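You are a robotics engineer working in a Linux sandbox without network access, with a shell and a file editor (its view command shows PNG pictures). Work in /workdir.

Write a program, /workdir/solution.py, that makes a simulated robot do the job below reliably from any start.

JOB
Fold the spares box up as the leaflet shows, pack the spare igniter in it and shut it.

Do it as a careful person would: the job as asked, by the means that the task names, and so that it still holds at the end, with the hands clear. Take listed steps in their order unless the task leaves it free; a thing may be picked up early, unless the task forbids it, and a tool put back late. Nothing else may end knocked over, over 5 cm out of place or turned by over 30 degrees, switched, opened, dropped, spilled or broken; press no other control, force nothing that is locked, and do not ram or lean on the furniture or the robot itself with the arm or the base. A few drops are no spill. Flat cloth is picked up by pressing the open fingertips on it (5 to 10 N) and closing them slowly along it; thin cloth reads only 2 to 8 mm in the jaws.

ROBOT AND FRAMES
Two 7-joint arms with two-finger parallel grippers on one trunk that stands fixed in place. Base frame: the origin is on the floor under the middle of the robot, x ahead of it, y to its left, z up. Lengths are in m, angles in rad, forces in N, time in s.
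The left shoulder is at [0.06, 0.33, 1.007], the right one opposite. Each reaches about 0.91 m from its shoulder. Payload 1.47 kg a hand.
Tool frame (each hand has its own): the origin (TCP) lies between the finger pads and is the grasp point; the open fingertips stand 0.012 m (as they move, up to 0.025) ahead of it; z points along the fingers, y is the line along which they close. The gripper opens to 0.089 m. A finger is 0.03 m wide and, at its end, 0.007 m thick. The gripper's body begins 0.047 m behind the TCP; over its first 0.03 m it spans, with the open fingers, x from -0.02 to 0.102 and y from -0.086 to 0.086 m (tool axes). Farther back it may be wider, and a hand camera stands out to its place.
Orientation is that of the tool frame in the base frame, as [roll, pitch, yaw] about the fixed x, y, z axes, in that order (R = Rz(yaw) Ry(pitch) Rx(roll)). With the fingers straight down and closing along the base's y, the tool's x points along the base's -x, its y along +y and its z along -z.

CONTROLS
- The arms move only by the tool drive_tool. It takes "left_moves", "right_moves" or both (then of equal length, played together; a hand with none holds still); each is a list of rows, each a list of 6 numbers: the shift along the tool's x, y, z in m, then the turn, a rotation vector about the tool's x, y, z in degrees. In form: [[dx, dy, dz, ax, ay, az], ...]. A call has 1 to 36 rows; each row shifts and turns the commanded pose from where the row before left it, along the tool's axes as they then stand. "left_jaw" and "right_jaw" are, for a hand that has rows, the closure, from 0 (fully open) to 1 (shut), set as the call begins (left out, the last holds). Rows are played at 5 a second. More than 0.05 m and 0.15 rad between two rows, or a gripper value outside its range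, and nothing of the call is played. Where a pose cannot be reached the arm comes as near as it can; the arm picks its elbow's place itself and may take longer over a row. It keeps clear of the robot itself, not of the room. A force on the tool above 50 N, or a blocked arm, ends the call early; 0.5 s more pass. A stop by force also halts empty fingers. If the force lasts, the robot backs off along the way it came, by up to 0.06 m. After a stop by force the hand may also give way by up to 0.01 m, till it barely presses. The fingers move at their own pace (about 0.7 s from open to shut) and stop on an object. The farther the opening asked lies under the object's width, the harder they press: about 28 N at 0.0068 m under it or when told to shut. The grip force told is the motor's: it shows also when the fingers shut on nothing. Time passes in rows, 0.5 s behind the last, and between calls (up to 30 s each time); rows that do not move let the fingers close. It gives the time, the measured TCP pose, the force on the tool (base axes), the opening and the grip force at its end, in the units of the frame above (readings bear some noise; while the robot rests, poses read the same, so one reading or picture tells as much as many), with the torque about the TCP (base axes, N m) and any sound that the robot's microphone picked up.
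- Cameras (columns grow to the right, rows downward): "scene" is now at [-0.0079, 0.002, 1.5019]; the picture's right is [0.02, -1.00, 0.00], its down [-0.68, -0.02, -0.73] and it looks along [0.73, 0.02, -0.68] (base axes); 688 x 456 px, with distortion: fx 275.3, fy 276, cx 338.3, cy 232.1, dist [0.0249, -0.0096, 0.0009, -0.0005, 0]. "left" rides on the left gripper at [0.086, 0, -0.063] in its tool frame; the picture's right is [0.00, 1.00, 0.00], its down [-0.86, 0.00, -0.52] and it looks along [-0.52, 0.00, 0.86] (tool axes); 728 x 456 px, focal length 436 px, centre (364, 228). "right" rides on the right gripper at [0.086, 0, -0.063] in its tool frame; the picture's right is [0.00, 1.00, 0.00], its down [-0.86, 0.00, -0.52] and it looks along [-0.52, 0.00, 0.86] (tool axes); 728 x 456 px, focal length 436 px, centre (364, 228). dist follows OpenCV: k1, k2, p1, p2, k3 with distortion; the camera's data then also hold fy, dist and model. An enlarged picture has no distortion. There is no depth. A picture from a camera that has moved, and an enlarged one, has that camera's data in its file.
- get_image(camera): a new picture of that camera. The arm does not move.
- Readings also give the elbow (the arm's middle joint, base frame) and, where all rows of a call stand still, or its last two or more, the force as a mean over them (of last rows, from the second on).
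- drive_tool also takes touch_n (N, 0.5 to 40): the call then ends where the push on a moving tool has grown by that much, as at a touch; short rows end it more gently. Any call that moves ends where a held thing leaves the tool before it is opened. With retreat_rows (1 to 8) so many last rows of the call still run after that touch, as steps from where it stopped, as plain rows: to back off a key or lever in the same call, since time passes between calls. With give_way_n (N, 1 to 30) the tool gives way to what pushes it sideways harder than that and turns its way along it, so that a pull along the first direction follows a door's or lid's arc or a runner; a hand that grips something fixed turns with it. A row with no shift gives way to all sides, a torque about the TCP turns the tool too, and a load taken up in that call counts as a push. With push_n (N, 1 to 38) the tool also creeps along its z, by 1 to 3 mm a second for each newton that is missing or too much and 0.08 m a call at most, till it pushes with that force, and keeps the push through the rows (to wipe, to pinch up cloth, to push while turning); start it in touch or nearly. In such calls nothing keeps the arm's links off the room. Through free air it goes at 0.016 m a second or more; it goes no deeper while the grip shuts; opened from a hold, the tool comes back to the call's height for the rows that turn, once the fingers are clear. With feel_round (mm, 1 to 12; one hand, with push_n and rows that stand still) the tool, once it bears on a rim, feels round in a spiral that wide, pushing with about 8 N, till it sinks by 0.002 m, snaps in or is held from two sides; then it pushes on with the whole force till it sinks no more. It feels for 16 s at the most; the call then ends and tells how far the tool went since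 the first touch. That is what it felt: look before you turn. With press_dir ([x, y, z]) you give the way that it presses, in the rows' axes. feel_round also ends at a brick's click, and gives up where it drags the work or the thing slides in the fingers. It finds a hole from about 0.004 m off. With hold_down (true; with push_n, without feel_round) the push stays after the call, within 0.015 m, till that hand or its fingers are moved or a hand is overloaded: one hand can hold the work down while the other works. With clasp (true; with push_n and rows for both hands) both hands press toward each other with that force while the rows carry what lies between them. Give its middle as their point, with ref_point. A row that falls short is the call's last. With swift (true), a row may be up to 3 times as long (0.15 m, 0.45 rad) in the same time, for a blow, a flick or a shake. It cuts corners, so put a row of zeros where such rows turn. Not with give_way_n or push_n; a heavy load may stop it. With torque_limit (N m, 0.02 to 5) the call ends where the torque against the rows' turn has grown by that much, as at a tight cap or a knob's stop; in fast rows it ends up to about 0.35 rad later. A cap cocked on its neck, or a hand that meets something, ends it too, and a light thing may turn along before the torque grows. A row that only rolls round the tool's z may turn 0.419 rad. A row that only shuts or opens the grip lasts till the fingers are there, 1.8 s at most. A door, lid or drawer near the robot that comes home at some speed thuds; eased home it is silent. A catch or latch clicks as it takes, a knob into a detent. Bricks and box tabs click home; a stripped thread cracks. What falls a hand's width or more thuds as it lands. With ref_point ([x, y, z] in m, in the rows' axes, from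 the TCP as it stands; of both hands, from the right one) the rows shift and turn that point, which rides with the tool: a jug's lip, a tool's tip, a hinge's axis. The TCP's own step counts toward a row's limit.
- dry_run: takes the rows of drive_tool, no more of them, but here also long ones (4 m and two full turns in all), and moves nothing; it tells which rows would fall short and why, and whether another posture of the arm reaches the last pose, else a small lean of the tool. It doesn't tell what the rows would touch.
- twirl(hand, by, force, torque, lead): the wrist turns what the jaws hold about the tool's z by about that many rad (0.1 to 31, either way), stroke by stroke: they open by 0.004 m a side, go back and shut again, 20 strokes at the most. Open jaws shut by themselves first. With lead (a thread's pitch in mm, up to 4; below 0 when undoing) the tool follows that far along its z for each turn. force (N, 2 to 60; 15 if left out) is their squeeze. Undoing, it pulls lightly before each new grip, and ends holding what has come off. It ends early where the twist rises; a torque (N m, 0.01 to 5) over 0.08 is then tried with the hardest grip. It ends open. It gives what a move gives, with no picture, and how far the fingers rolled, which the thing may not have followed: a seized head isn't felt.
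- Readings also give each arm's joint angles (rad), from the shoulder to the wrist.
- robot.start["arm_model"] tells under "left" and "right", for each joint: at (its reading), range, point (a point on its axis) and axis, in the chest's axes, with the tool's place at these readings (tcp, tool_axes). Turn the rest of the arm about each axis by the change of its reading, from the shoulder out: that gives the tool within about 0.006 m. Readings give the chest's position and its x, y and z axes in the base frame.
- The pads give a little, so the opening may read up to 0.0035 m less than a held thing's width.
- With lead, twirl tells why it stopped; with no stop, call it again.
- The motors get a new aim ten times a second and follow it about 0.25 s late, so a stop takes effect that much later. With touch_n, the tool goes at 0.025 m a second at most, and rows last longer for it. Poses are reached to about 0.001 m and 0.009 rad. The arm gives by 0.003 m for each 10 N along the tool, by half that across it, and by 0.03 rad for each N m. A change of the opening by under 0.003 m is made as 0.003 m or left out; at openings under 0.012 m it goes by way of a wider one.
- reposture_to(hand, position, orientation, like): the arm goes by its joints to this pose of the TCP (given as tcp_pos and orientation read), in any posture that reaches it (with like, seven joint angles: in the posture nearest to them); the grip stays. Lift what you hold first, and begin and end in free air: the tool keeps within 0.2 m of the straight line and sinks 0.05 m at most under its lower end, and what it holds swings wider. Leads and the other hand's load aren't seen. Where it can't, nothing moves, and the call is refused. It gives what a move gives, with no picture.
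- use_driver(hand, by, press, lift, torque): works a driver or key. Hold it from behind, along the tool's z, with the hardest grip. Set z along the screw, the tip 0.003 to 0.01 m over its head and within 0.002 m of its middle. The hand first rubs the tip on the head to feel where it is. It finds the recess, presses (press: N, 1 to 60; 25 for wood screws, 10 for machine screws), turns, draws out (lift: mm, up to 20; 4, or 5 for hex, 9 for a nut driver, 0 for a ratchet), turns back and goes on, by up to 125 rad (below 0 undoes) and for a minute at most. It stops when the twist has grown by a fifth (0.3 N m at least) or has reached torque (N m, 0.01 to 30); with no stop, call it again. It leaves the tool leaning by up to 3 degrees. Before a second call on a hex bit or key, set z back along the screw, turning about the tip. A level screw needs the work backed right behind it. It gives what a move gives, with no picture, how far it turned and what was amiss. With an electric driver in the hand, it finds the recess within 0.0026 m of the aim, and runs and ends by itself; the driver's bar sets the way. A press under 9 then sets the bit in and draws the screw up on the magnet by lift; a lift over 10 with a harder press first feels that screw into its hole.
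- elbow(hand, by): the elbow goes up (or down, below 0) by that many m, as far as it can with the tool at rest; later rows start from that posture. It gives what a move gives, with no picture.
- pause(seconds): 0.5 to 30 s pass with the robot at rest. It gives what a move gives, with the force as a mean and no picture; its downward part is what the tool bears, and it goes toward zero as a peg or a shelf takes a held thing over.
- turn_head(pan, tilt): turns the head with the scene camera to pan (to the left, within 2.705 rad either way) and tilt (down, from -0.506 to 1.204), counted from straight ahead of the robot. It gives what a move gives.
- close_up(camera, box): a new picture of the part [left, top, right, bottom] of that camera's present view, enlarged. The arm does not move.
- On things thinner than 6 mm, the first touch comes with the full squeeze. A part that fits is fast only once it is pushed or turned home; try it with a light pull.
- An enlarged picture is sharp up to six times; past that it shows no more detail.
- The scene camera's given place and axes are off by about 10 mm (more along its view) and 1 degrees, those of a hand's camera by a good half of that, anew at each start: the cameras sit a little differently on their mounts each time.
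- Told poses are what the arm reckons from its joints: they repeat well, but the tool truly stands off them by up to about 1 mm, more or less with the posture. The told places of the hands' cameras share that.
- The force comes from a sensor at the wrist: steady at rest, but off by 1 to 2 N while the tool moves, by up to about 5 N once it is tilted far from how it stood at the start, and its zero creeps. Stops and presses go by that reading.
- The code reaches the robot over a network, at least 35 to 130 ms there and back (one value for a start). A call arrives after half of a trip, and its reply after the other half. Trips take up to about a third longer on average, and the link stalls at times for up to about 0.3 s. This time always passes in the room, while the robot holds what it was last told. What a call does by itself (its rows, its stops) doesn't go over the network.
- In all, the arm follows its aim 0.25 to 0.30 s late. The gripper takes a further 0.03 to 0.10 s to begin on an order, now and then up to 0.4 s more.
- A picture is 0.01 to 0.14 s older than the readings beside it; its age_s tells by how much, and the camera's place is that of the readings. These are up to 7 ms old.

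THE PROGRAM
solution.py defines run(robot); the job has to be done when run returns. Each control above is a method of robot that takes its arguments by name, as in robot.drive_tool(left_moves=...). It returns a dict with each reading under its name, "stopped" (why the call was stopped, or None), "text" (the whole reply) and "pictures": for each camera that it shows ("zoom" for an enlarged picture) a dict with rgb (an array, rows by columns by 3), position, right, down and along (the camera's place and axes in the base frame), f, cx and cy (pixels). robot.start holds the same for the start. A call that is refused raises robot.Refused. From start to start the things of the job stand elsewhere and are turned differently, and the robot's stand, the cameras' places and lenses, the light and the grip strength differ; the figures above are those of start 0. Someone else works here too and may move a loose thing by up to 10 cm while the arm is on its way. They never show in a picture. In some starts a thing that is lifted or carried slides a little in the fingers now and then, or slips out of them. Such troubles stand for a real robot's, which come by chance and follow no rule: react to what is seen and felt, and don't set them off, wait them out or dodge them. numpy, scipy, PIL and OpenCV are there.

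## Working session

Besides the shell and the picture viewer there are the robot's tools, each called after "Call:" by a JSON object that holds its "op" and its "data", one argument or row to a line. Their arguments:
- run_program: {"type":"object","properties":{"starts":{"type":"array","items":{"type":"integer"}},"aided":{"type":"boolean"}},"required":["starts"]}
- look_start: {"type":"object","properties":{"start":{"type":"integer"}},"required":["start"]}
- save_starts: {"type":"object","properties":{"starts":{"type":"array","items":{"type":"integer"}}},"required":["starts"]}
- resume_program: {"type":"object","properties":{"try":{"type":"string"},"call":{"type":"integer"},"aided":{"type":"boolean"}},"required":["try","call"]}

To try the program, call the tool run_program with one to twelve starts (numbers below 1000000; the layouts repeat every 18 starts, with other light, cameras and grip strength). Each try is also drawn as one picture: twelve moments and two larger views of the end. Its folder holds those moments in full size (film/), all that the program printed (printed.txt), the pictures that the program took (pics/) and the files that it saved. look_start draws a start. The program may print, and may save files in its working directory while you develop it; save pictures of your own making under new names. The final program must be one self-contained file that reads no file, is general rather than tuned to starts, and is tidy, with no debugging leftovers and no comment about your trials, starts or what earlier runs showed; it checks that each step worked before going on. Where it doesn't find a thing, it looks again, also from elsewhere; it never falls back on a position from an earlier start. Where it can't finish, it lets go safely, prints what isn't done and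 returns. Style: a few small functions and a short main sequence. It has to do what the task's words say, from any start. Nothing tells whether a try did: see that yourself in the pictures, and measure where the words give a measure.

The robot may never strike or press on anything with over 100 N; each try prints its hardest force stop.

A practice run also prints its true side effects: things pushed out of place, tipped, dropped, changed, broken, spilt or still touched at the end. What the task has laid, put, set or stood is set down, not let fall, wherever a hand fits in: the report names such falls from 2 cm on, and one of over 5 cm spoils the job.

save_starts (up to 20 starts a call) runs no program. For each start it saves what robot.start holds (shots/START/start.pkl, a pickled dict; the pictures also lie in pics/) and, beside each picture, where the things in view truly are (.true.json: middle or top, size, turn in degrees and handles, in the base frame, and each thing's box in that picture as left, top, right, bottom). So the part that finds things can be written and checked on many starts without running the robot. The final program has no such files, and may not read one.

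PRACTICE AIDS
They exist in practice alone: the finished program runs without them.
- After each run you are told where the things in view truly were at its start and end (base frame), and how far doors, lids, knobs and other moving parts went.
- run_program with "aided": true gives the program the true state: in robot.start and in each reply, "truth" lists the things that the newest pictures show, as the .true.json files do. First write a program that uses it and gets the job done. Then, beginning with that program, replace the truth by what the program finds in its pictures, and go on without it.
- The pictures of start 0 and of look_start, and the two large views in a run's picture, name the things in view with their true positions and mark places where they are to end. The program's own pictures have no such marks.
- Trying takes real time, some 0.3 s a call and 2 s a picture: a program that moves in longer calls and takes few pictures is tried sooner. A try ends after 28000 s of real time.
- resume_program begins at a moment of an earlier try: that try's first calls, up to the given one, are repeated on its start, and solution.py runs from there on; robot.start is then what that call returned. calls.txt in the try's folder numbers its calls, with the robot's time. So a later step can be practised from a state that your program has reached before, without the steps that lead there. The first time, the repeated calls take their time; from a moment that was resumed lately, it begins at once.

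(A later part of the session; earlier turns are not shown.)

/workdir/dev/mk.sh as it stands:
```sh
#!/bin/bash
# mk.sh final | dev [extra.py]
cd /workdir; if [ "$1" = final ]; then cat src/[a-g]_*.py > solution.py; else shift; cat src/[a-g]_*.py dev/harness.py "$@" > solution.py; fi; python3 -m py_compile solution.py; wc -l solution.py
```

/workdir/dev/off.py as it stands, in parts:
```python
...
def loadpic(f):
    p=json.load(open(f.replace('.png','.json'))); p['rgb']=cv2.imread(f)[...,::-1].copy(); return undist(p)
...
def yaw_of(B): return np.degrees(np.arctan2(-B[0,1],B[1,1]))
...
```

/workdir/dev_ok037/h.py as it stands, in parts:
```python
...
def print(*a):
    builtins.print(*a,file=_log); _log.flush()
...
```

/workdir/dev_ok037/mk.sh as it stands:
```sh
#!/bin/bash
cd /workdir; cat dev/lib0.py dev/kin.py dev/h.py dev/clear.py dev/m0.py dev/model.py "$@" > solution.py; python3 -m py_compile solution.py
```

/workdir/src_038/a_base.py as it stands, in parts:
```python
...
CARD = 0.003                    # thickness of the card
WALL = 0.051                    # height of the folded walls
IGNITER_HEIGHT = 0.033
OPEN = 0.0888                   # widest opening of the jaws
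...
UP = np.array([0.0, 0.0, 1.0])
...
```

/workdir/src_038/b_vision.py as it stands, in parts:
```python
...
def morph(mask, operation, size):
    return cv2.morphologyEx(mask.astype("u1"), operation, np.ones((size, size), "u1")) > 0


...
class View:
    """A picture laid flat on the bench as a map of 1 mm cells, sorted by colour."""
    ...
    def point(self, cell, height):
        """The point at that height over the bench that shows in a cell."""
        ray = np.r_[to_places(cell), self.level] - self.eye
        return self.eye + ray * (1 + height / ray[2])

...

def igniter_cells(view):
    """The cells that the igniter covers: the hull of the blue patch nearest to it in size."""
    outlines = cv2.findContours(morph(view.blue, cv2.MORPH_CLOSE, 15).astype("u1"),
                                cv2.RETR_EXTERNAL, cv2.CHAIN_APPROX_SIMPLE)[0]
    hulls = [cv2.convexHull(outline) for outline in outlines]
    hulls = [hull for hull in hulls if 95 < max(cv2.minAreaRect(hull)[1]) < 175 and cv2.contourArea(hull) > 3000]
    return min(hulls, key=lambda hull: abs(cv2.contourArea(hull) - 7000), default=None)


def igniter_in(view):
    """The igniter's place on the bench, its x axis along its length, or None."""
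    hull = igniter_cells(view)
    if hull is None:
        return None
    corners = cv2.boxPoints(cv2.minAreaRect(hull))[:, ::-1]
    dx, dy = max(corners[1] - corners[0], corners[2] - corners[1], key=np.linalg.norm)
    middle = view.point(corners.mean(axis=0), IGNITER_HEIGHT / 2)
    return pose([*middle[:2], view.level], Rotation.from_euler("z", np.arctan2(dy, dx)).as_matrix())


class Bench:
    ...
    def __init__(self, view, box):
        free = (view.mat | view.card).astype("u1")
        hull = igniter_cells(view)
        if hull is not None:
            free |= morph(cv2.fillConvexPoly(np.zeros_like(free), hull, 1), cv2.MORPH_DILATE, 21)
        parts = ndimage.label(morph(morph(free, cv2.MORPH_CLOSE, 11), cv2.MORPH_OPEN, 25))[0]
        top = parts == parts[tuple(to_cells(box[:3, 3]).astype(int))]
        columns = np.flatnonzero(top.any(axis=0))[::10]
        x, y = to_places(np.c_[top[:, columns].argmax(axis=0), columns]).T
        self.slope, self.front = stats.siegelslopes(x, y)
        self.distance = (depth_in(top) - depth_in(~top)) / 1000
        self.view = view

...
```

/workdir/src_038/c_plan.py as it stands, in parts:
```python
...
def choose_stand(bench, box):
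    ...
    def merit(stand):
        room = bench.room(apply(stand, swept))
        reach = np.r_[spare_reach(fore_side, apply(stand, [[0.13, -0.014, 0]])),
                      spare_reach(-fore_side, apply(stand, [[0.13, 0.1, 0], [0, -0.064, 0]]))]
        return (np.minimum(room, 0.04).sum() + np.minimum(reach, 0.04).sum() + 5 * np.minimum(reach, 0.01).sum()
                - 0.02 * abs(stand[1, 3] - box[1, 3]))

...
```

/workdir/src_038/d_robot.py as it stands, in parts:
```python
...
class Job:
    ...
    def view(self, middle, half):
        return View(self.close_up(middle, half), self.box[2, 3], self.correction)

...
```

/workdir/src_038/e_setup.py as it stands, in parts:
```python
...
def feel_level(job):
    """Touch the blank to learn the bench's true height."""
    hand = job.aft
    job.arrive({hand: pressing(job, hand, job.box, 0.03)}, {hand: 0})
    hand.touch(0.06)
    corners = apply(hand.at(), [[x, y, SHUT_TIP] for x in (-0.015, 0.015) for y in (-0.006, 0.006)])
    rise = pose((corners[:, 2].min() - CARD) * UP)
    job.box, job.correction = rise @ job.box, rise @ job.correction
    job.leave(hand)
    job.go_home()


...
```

View /workdir/pics/t.png

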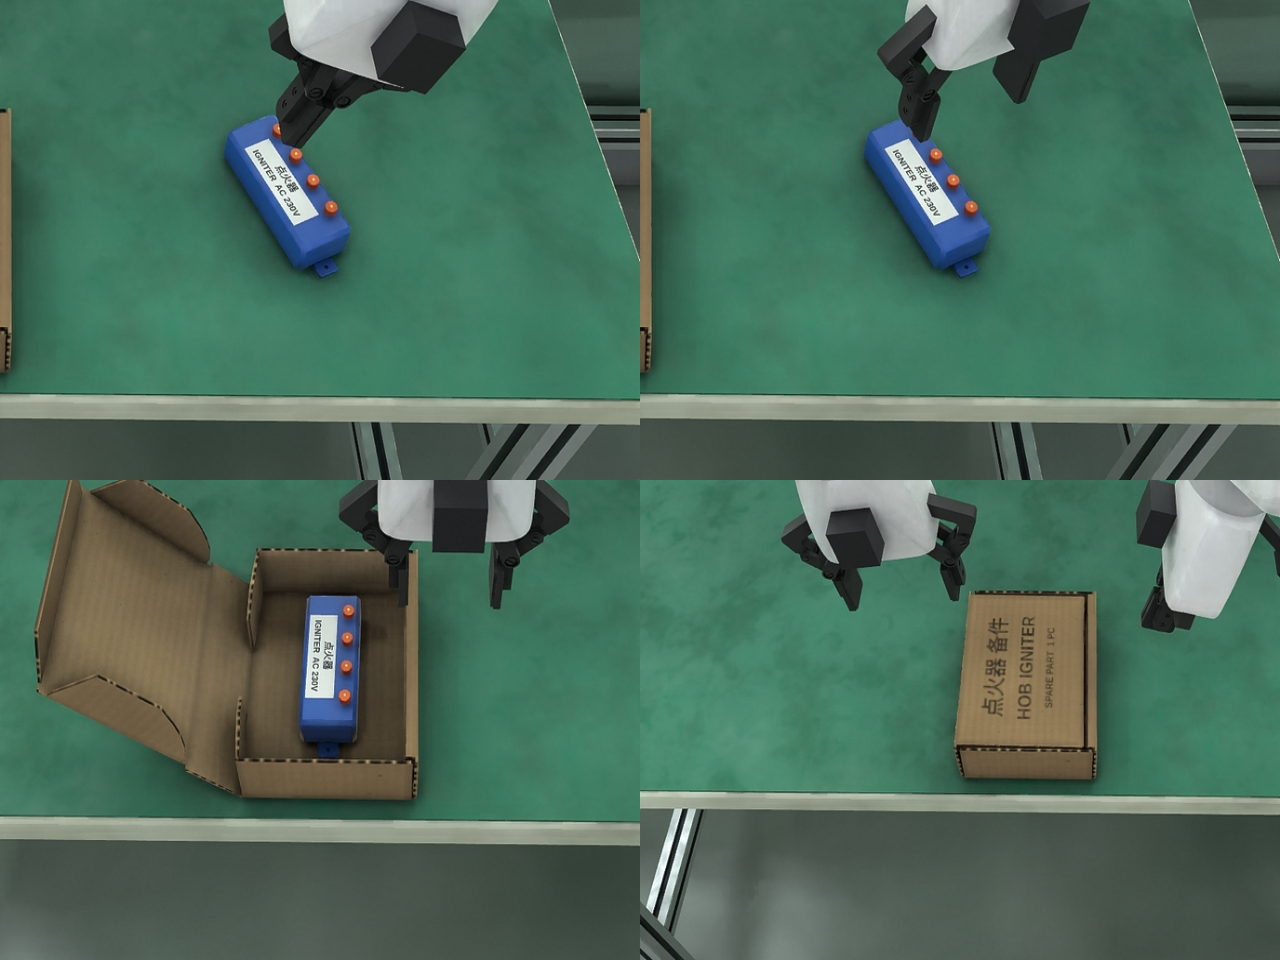

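```bash
cd /workdir && python3 - <<'E'
s=open('src/b_vision.py').read()
a=s.index('def igniter_cells'); b=s.index('def igniter_in')
s=s[:a]+'''def igniter_cells(view):
    """The hull of the blue patch most like the igniter's body in size, without its narrow tabs."""
    disc = cv2.getStructuringElement(cv2.MORPH_ELLIPSE, (29, 29))
    body = ndimage.binary_fill_holes(cv2.morphologyEx(view.blue.astype("u1"), cv2.MORPH_CLOSE, disc))
    body = cv2.morphologyEx(body.astype("u1"), cv2.MORPH_OPEN, disc)
    hulls = map(cv2.convexHull, cv2.findContours(body, cv2.RETR_EXTERNAL, cv2.CHAIN_APPROX_SIMPLE)[0])
    hulls = [hull for hull in hulls if 95 < max(cv2.minAreaRect(hull)[1]) < 165 and cv2.contourArea(hull) > 3000]
    return min(hulls, key=lambda hull: abs(cv2.contourArea(hull) - 6500), default=None)


'''+s[b:]
s=s.replace("cv2.MORPH_DILATE, 21)","cv2.MORPH_DILATE, 35)")
open('src/b_vision.py','w').write(s)
s=open('src/a_base.py').read()
s=s.replace("IGNITER_HEIGHT = 0.033","IGNITER_HEIGHT = 0.026           # of its body").replace("0.026           #","0.026          #")
open('src/a_base.py','w').write(s)
s=open('src/e_setup.py').read()
s=s.replace("(corners[:, 2].min() - CARD) * UP","(corners[:, 2].min() - CARD + 0.001) * UP")
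open('src/e_setup.py','w').write(s)
E
python3 dev/t8.py | cut -c1-60; cat > dev/t9.py <<'E'
exec(open('dev/off.py').read())
st=eval(open('runs/038_start8/states.txt').readlines()[-1])[2]
for n,t in(('030',(523,-232)),('302',(523,-232)),('304',(523,-232)),('316',(483,51))):
    v=View(loadpic(f'runs/038_start8/pics/{n}_zoom.png'),0.7389,np.array(st['corr'])); I=igniter_in(v); print(n,I[:2,3]*1000-t,yaw_of(I),cv2.minAreaRect(igniter_cells(v))[1])
E
python3 dev/t9.py; dev/mk.sh dev
```

```text
030 [-5.3 -3.8] 23.96249097648643 (135.4471893310547, 59.19468307495117)
302 [-4.8 -3.7] 23.87529507399475 (134.6458740234375, 59.3629035949707)
304 [-5.3 -3.8] 23.962479023655384 (135.54872131347656, 59.29621505737305)
316 [-1.   0.7] -0.0 (138.0, 47.0)
1244 solution.pyTraceback (most recent call last):
  File "/workdir/dev/t8.py", line 9, in <module>
    spot=choose_spot(be,I[:3,3],[1 if m else -1],boxes,S); mid=choose_spot(be,I[:3,3],[1,-1],[B])
                        ~^^^^^^
TypeError: 'NoneType' object is not subscriptable
```

```bash
cd /workdir && python3 - <<'E'
s=open('src/b_vision.py').read()
a=s.index('def igniter_cells'); b=s.index('def igniter_in')
s=s[:a]+'''def igniter_cells(view):
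    """The hull of the blue patch that is most like the igniter in size."""
    blue = morph(view.blue, cv2.MORPH_CLOSE, 15).astype("u1")
    hulls = map(cv2.convexHull, cv2.findContours(blue, cv2.RETR_EXTERNAL, cv2.CHAIN_APPROX_SIMPLE)[0])
    hulls = [hull for hull in hulls if 95 < max(cv2.minAreaRect(hull)[1]) < 175 and cv2.contourArea(hull) > 3000]
    return min(hulls, key=lambda hull: abs(cv2.contourArea(hull) - 7000), default=None)


'''+s[b:]
s=s.replace("cv2.MORPH_DILATE, 35)","cv2.MORPH_DILATE, 25)")
s=s.replace('''    middle = view.point(corners.mean(axis=0), IGNITER_HEIGHT / 2)
''','''    moments = cv2.moments(hull)
    middle = view.point(np.array([moments["m01"], moments["m10"]]) / moments["m00"], IGNITER_HEIGHT / 2)
''')
open('src/b_vision.py','w').write(s)
E
python3 dev/t8.py | cut -c1-100; python3 dev/t9.py; dev/mk.sh dev
```

```text
0 [ 5.2 -4.6] 2 [146.3  55.7] edge 0.377 -1.0 stand [48.1  4.2] spot [ 68. -25.] 
1 [-1.2 -1. ] 1 [136.4  70.2] edge 0.322 -0.0 stand [42.7 11.5] spot [ 53. -18.] 
2 [1.8 2.1] 0 [ 61.5 134.9] edge 0.274 -0.6 stand [37.9 -0.4] spot [ 45. -30.] 
3 [-8.2  0.6] 2 [145.8  59.1] edge 0.323 0.6 stand [42.9 10.4] spot [60. 40.] [ 50. -18.]
4 [ 1.4 -3.5] 0 [132.2  65.9] edge 0.375 0.0 stand [48.  -3.5] spot [ 74. -29.] 
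5 [-2.4 -3.4] 0 [140.4  61.1] edge 0.373 0.2 stand [47.8  5. ] spot [ 59. -25.] 
6 [1.4 0.1] 1 [132.3  66.1] edge 0.375 -0.2 stand [48.  0.] spot [ 51. -30.] 
7 [-2.1  0.9] -0 [140.   58.6] edge 0.376 -0.2 stand [48.1  3. ] spot [ 64. -27.] 
8 [ 0.7 -3.2] 1 [139.   60.4] edge 0.374 -0.4 stand [47.9  4.6] spot [ 50. -25.] 
9 [-5.9 -1.9] -1 [ 67.2 138.7] edge 0.426 0.6 stand [53.1  4.4] spot [59. 34.] [53. 16.]
10 [1.7 0.2] 0 [133.2  64.3] edge 0.325 -0.2 stand [43. 15.] spot [45. 46.] [ 47. -10.]
11 [ 2.6 -3.8] 0 [135.2  70.4] edge 0.324 -0.1 stand [ 42.9 -11. ] spot [61. 41.] [ 52. -16.]
12 [ 2.7 -1.7] -1 [ 59.  149.7] edge 0.323 0.0 stand [42.8 11.5] spot [ 70. -12.] 
13 [ 0.2 -1.1] 1 [136.8  65. ] edge 0.425 -0.1 stand [53.  -4.5] spot [ 56. -34.] 
14 [-16.7   6.5] -1 [131.7  49.1] edge 0.370 1.4 stand [47.7  5.2] spot [ 54. -25.] 
15 [-0.9  4.5] 1 [ 58.9 136.5] edge 0.275 -0.6 stand [38.   0.1] spot [ 51. -30.] 
16 [ 0.5 -5. ] -1 [142.1  62.3] edge 0.372 0.3 stand [47.7 11.4] spot [57. 41.] [ 47. -21.]
17 [-2.5  0.7] 1 [136.4  55.8] edge 0.368 -1.3 stand [47.3 -1.3] spot [ 58. -31.] 
030 [-3.5 -2.8] 23.96249439158101 (137.3763427734375, 59.19468307495117)
302 [-3.2 -3. ] 23.498567452586233 (137.36114501953125, 59.888668060302734)
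304 [-5.  -2.8] 24.145569074546742 (137.348388671875, 59.40750503540039)
316 [0.3 0.5] -0.0 (141.0, 47.0)
1243 solution.py
```

View /workdir/pics/t.png

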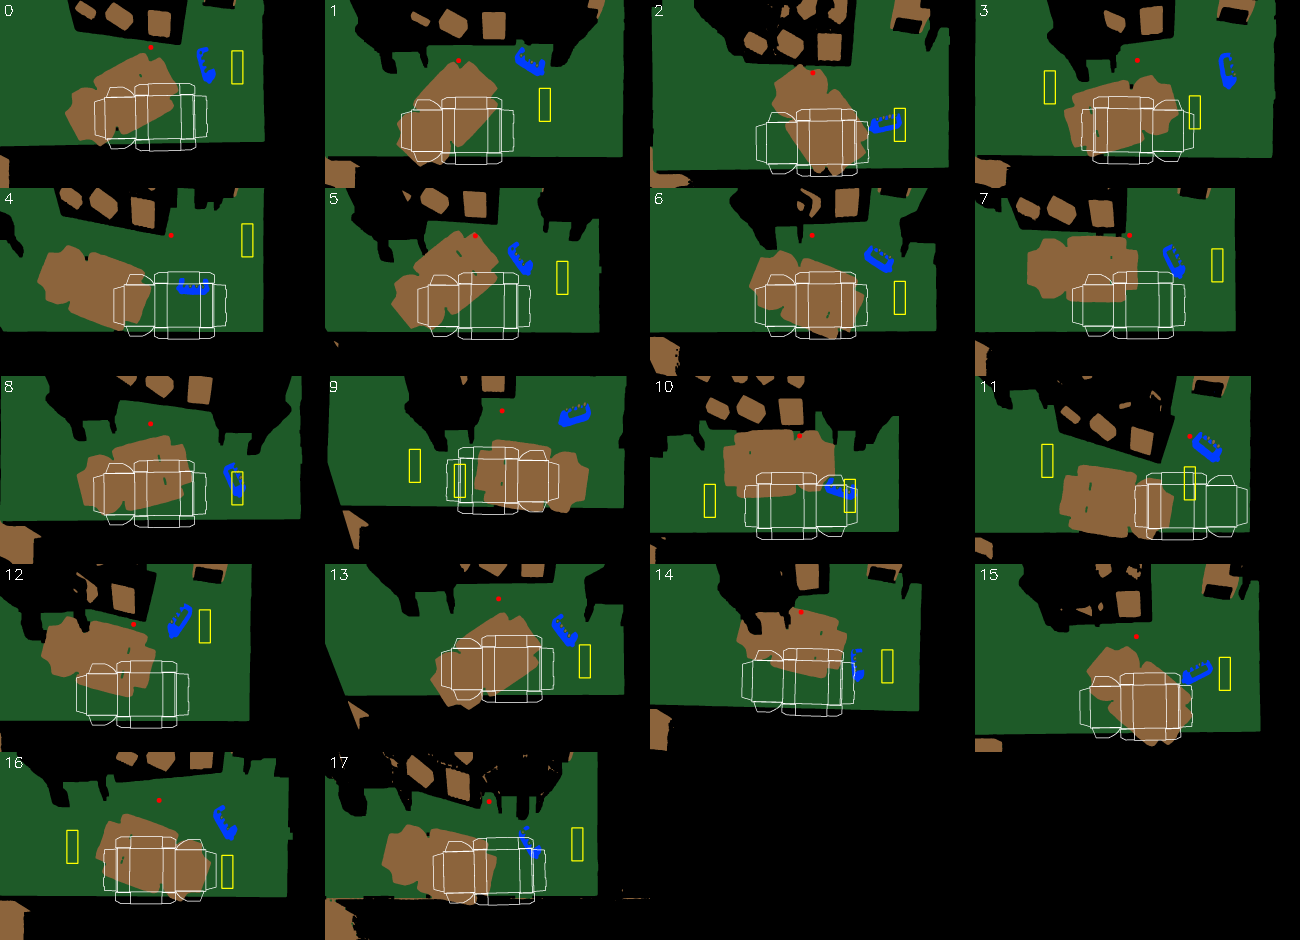

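```bash
cd /workdir && sed -i 's/np.minimum(room, 0.04).sum()/np.minimum(room, 0.03).sum()/; s/- 0.02 \* abs(stand/- 0.04 * abs(stand/' src/c_plan.py && sed -i 's/morph(free, cv2.MORPH_CLOSE, 11)/morph(free, cv2.MORPH_CLOSE, 21)/' src/b_vision.py && python3 dev/t8.py | sed 's/.*edge//' | paste -sd'|' && dev/mk.sh dev
```

```text
 0.377 -1.0 stand [48.1  4.2] spot [ 68. -25.] | 0.322 -0.0 stand [42.7 11.5] spot [ 53. -18.] | 0.274 -0.6 stand [37.9 -0.4] spot [ 45. -30.] | 0.323 0.6 stand [42.9 14.9] spot [65. 45.] [ 50. -18.]| 0.374 0.1 stand [48.  5.] spot [ 55. -25.] | 0.373 0.2 stand [47.8  5. ] spot [ 59. -25.] | 0.375 -0.2 stand [48.  2.] spot [ 54. -28.] | 0.376 -0.2 stand [48.1  4.5] spot [ 64. -25.] | 0.374 -0.4 stand [47.9  4.6] spot [ 50. -25.] | 0.426 0.6 stand [53.1  4.4] spot [59. 34.] [53. 16.]| 0.325 -0.2 stand [43. 15.] spot [45. 46.] [ 47. -10.]| 0.324 -0.1 stand [ 42.9 -10. ] spot [61. 41.] [ 52. -16.]| 0.322 0.0 stand [42.7 11.5] spot [ 70. -12.] | 0.425 -0.2 stand [53.  -4.5] spot [ 57. -34.] | 0.370 1.4 stand [47.7  5.7] spot [ 54. -24.] | 0.275 -0.6 stand [38.   0.1] spot [ 51. -30.] | 0.372 0.3 stand [47.7 11.4] spot [57. 41.] [ 47. -21.]| 0.367 -1.5 stand [47.3 -1.2] spot [ 58. -31.] 
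1243 solution.py
```

Call:
{"op": "run_program", "data": {
  "starts": [2,9,11,12],
  "aided": true
}}

```text
start 2: the program ran to its end; ended at 183 s after 95 calls; force stops 0; side effects: none; picture: runs/039_start2/film.png
truly, at the start (base frame, m): spares box middle [0.428, -0.006, 0.741], turned -55.0 degrees; spare igniter middle [0.444, -0.241, 0.756], turned -78.0 degrees; spares box inside top [0.43, -0.005, 0.743], turned -55.0 degrees; spares box left back ear middle [0.439, 0.136, 0.741], turned to 0.0 degrees (shut 90.0, open 0.0); spares box left lid wing middle [0.518, 0.178, 0.741], turned to 0.0 degrees (shut 90.0, open 0.0); spares box left side middle [0.365, 0.085, 0.741], turned to 0.0 degrees (shut 90.0, open 0.0); spares box back wall middle [0.503, 0.046, 0.741], turned to -0.0 degrees (shut 90.0, open 0.0); spares box lid middle [0.573, 0.094, 0.741], turned to -0.0 degrees (shut 90.0, open 0.0); spares box right front ear middle [0.415, -0.15, 0.741], turned to -0.0 degrees (shut 90.0, open 0.0); spares box left front ear middle [0.289, 0.032, 0.741], turned to -0.0 degrees (shut 90.0, open 0.0); spares box lid flap middle [0.639, 0.141, 0.741], turned to 0.0 degrees (shut 90.0, open 0.0); spares box right side middle [0.491, -0.097, 0.741], turned to 0.0 degrees (shut 90.0, open 0.0); spares box front wall middle [0.354, -0.058, 0.741], turned to -0.0 degrees (shut 90.0, open 0.0); spares box right back ear middle [0.565, -0.045, 0.741], turned to 0.0 degrees (shut 90.0, open 0.0); spares box right lid wing middle [0.632, 0.014, 0.741], turned to 0.0 degrees (shut 90.0, open 0.0); spares box inner wall middle [0.309, -0.089, 0.741], turned to -0.0 degrees (shut 90.0, open 0.0)
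truly, at the end (base frame, m): spares box middle [0.39, -0.005, 0.742], turned -7.0 degrees; spare igniter middle [0.437, -0.301, 0.756], turned -180.0 degrees; spares box inside top [0.391, -0.003, 0.743], turned -7.0 degrees; spares box lid flap middle [0.424, 0.25, 0.742], turned to 0.1 degrees (shut 90.0, open 0.0); spares box left lid wing middle [0.315, 0.186, 0.742], turned to 0.2 degrees (shut 90.0, open 0.0); spares box lid middle [0.413, 0.17, 0.742], turned to 0.0 degrees (shut 90.0, open 0.0); spares box inner wall middle [0.372, -0.149, 0.742], turned to -0.0 degrees (shut 90.0, open 0.0); spares box right lid wing middle [0.513, 0.16, 0.742], turned to 0.2 degrees (shut 90.0, open 0.0); spares box wall top middle [0.375, -0.122, 0.742], turned to 0.3 degrees (shut 90.0, open 0.0)
truly, parts that move: spares box left back ear turns from 90 (shut) to 0 (open) degrees: 0 at the start, 0 to 0 on the way, 0 at the end; spares box left lid wing turns from 90 (shut) to 0 (open) degrees: 0 at the start, -0.2 to 0.2 on the way, 0.2 at the end; spares box left side turns from 90 (shut) to 0 (open) degrees: 0 at the start, 0 to 0 on the way, 0 at the end; spares box back wall turns from 90 (shut) to 0 (open) degrees: -0 at the start, -0 to -0 on the way, 0 at the end; spares box lid turns from 90 (shut) to 0 (open) degrees: -0 at the start, -0 to 0.1 on the way, 0 at the end; spares box right front ear turns from 90 (shut) to 0 (open) degrees: -0 at the start, -0 to 0.1 on the way, 0 at the end; spares box left front ear turns from 90 (shut) to 0 (open) degrees: -0 at the start, -0 to 0.1 on the way, 0 at the end; spares box lid flap turns from 90 (shut) to 0 (open) degrees: 0 at the start, 0 to 0.1 on the way, 0.1 at the end
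Stopped because the blank would not slide to its stand. Not done: fold the near side up; fold the far side up; fold the near back ear in; fold the far back ear in; fold the near front ear in; fold the far front ear in; roll the front wall over the ears; seat the tabs in their slots; fold the back wall up; fold the wings and the flap in; pack the igniter; shut the lid.

start 9: the program ran to its end; ended at 704 s after 327 calls; force stops 0; side effects: none; picture: runs/039_start9/film.png
truly, at the start (base frame, m): spares box middle [0.553, -0.073, 0.741], turned 172.0 degrees; spare igniter middle [0.783, -0.293, 0.756], turned -72.0 degrees; spares box inside top [0.553, -0.075, 0.743], turned 172.0 degrees; spares box lid flap middle [0.519, -0.328, 0.741], turned to 0.0 degrees (shut 90.0, open 0.0); spares box right front ear middle [0.455, 0.033, 0.741], turned to -0.0 degrees (shut 90.0, open 0.0); spares box lid middle [0.53, -0.248, 0.741], turned to -0.0 degrees (shut 90.0, open 0.0); spares box right lid wing middle [0.43, -0.238, 0.741], turned to 0.0 degrees (shut 90.0, open 0.0); spares box inner wall middle [0.572, 0.07, 0.741], turned to 0.0 degrees (shut 90.0, open 0.0); spares box wall top middle [0.568, 0.044, 0.741], turned to -0.0 degrees (shut 90.0, open 0.0); spares box front wall middle [0.565, 0.017, 0.741], turned to -0.0 degrees (shut 90.0, open 0.0); spares box left lid wing middle [0.628, -0.264, 0.741], turned to 0.0 degrees (shut 90.0, open 0.0); spares box right side middle [0.443, -0.059, 0.741], turned to -0.0 degrees (shut 90.0, open 0.0); spares box back wall middle [0.541, -0.163, 0.741], turned to -0.0 degrees (shut 90.0, open 0.0); spares box right back ear middle [0.432, -0.148, 0.741], turned to 0.0 degrees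 (shut 90.0, open 0.0); spares box left back ear middle [0.651, -0.177, 0.741], turned to 0.0 degrees (shut 90.0, open 0.0); spares box left front ear middle [0.675, 0.004, 0.741], turned to -0.0 degrees (shut 90.0, open 0.0)
truly, at the end (base frame, m): spares box middle [0.533, 0.045, 0.741], turned -177.0 degrees; spare igniter middle [0.54, 0.046, 0.759], turned 3.0 degrees; spares box inside top [0.533, 0.043, 0.743], turned -177.0 degrees
truly, parts that move: spares box lid flap turns from 90 (shut) to 0 (open) degrees: 0 at the start, -0.4 to 93.3 on the way, 86.9 at the end; spares box right front ear turns from 90 (shut) to 0 (open) degrees: -0 at the start, -11 to 144.5 on the way, 89.6 at the end; spares box lid turns from 90 (shut) to 0 (open) degrees: -0 at the start, -0.3 to 92.7 on the way, 92.7 at the end; spares box right lid wing turns from 90 (shut) to 0 (open) degrees: 0 at the start, 0 to 158.1 on the way, 93.5 at the end; spares box inner wall turns from 90 (shut) to 0 (open) degrees: 0 at the start, -0.1 to 107.8 on the way, 94.7 at the end; spares box wall top turns from 90 (shut) to 0 (open) degrees: -0 at the start, -0 to 98.4 on the way, 84.4 at the end; spares box front wall turns from 90 (shut) to 0 (open) degrees: -0 at the start, -0.1 to 90.6 on the way, 89.4 at the end; spares box left lid wing turns from 90 (shut) to 0 (open) degrees: 0 at the start, 0 to 148.1 on the way, 87.9 at the end

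start 11: the program ran to its end; ended at 171 s after 90 calls; force stops 0; side effects: none; picture: runs/039_start11/film.png
truly, at the start (base frame, m): spares box middle [0.449, 0.187, 0.741], turned 171.0 degrees; spare igniter middle [0.648, -0.221, 0.756], turned -129.0 degrees; spares box inside top [0.449, 0.185, 0.743], turned 171.0 degrees; spares box left front ear middle [0.573, 0.26, 0.741], turned to -0.0 degrees (shut 90.0, open 0.0); spares box inner wall middle [0.473, 0.33, 0.741], turned to -0.0 degrees (shut 90.0, open 0.0); spares box wall top middle [0.468, 0.304, 0.741], turned to -0.0 degrees (shut 90.0, open 0.0); spares box front wall middle [0.464, 0.277, 0.741], turned to -0.0 degrees (shut 90.0, open 0.0); spares box left side middle [0.558, 0.169, 0.741], turned to -0.0 degrees (shut 90.0, open 0.0); leaflet middle [0.752, 0.132, 0.873], turned -108.0 degrees; spares box right front ear middle [0.355, 0.296, 0.741], turned to -0.0 degrees (shut 90.0, open 0.0); spares box left back ear middle [0.544, 0.08, 0.741], turned to 0.0 degrees (shut 90.0, open 0.0); spares box right side middle [0.34, 0.205, 0.741], turned to -0.0 degrees (shut 90.0, open 0.0); spares box back wall middle [0.434, 0.097, 0.741], turned to -0.0 degrees (shut 90.0, open 0.0); spares box right back ear middle [0.326, 0.116, 0.741], turned to 0.0 degrees (shut 90.0, open 0.0); spares box left lid wing middle [0.519, -0.006, 0.741], turned to 0.0 degrees (shut 90.0, open 0.0); spares box lid middle [0.421, 0.013, 0.741], turned to -0.0 degrees (shut 90.0, open 0.0)
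truly, at the end (base frame, m): spares box middle [0.454, -0.06, 0.741], turned 175.0 degrees; spare igniter middle [0.584, 0.41, 0.756], turned -180.0 degrees; spares box inside top [0.454, -0.062, 0.743], turned 175.0 degrees; spares box lid flap middle [0.433, -0.317, 0.742], turned to 0.0 degrees (shut 90.0, open 0.0); spares box right lid wing middle [0.34, -0.23, 0.742], turned to 0.5 degrees (shut 90.0, open 0.0); spares box lid middle [0.44, -0.236, 0.742], turned to -0.0 degrees (shut 90.0, open 0.0); spares box left lid wing middle [0.539, -0.247, 0.742], turned to 0.4 degrees (shut 90.0, open 0.0); spares box right back ear middle [0.337, -0.141, 0.742], turned to 0.3 degrees (shut 90.0, open 0.0); spares box back wall middle [0.447, -0.151, 0.742], turned to 0.0 degrees (shut 90.0, open 0.0)
truly, parts that move: spares box left front ear turns from 90 (shut) to 0 (open) degrees: -0 at the start, -0 to 0.1 on the way, 0.1 at the end; spares box inner wall turns from 90 (shut) to 0 (open) degrees: -0 at the start, -0 to -0 on the way, 0 at the end; spares box wall top turns from 90 (shut) to 0 (open) degrees: -0 at the start, -0 to 0.1 on the way, 0.1 at the end; spares box front wall turns from 90 (shut) to 0 (open) degrees: -0 at the start, -0 to -0 on the way, 0 at the end; spares box left side turns from 90 (shut) to 0 (open) degrees: -0 at the start, -0 to 0.3 on the way, 0.3 at the end; spares box right front ear turns from 90 (shut) to 0 (open) degrees: -0 at the start, -0 to 0.1 on the way, 0.1 at the end; spares box left back ear turns from 90 (shut) to 0 (open) degrees: 0 at the start, 0 to 0.2 on the way, 0.2 at the end; spares box right side turns from 90 (shut) to 0 (open) degrees: -0 at the start, -0 to 0.2 on the way, 0.2 at the end
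Stopped because the hands did not get over the box. Not done: fold the near side up; fold the far side up; fold the near back ear in; fold the far back ear in; fold the near front ear in; fold the far front ear in; roll the front wall over the ears; seat the tabs in their slots; fold the back wall up; fold the wings and the flap in; pack the igniter; shut the lid.

start 12: the program ran to its end; ended at 712 s after 333 calls; force stops 0; side effects: none; picture: runs/039_start12/film.png
truly, at the start (base frame, m): spares box middle [0.568, 0.255, 0.741], turned -15.0 degrees; spare igniter middle [0.706, -0.016, 0.756], turned -33.0 degrees; spares box inside top [0.568, 0.256, 0.743], turned -15.0 degrees; scrap tray middle [0.62, -0.7, 0.757], turned -90.0 degrees; spares box left side middle [0.461, 0.283, 0.741], turned to 0.0 degrees (shut 90.0, open 0.0); spares box left front ear middle [0.437, 0.193, 0.741], turned to -0.0 degrees (shut 90.0, open 0.0); spares box left back ear middle [0.484, 0.37, 0.741], turned to 0.0 degrees (shut 90.0, open 0.0); spares box front wall middle [0.544, 0.167, 0.741], turned to -0.0 degrees (shut 90.0, open 0.0); spares box wall top middle [0.537, 0.14, 0.741], turned to -0.0 degrees (shut 90.0, open 0.0); spares box inner wall middle [0.531, 0.114, 0.741], turned to 0.0 degrees (shut 90.0, open 0.0); spares box back wall middle [0.591, 0.342, 0.741], turned to -0.0 degrees (shut 90.0, open 0.0); spares box left lid wing middle [0.517, 0.453, 0.741], turned to 0.0 degrees (shut 90.0, open 0.0); spares box lid middle [0.613, 0.425, 0.741], turned to -0.0 degrees (shut 90.0, open 0.0)
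truly, at the end (base frame, m): spares box middle [0.423, 0.12, 0.741], turned -3.0 degrees; spares box inside top [0.423, 0.121, 0.743], turned -3.0 degrees; spares box left back ear middle [0.367, 0.187, 0.766], turned to 89.2 degrees (shut 90.0, open 0.0); spares box back wall middle [0.427, 0.188, 0.766], turned to 85.5 degrees (shut 90.0, open 0.0); spares box lid middle [0.423, 0.131, 0.808], turned to 76.5 degrees (shut 90.0, open 0.0); spares box right back ear middle [0.486, 0.18, 0.766], turned to 89.2 degrees (shut 90.0, open 0.0); spares box left lid wing middle [0.342, 0.128, 0.792], turned to 92.9 degrees (shut 90.0, open 0.0); spares box left side middle [0.336, 0.125, 0.766], turned to 89.0 degrees (shut 90.0, open 0.0); spares box right lid wing middle [0.504, 0.119, 0.792], turned to 91.8 degrees (shut 90.0, open 0.0); scrap tray middle [0.62, -0.7, 0.757], turned -90.0 degrees
truly, parts that move: spares box left side turns from 90 (shut) to 0 (open) degrees: 0 at the start, 0 to 139.4 on the way, 89 at the end; spares box left front ear turns from 90 (shut) to 0 (open) degrees: -0 at the start, -10.2 to 145.4 on the way, 89.6 at the end; spares box left back ear turns from 90 (shut) to 0 (open) degrees: 0 at the start, -10.2 to 144.6 on the way, 89.2 at the end; spares box front wall turns from 90 (shut) to 0 (open) degrees: -0 at the start, -0 to 90.6 on the way, 89.4 at the end; spares box wall top turns from 90 (shut) to 0 (open) degrees: -0 at the start, -0.1 to 98.2 on the way, 86.5 at the end; spares box inner wall turns from 90 (shut) to 0 (open) degrees: 0 at the start, -0.3 to 109.4 on the way, 92.6 at the end; spares box back wall turns from 90 (shut) to 0 (open) degrees: -0 at the start, -0.1 to 90.5 on the way, 85.5 at the end; spares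 box left lid wing turns from 90 (shut) to 0 (open) degrees: 0 at the start, 0 to 156.3 on the way, 92.9 at the end
```

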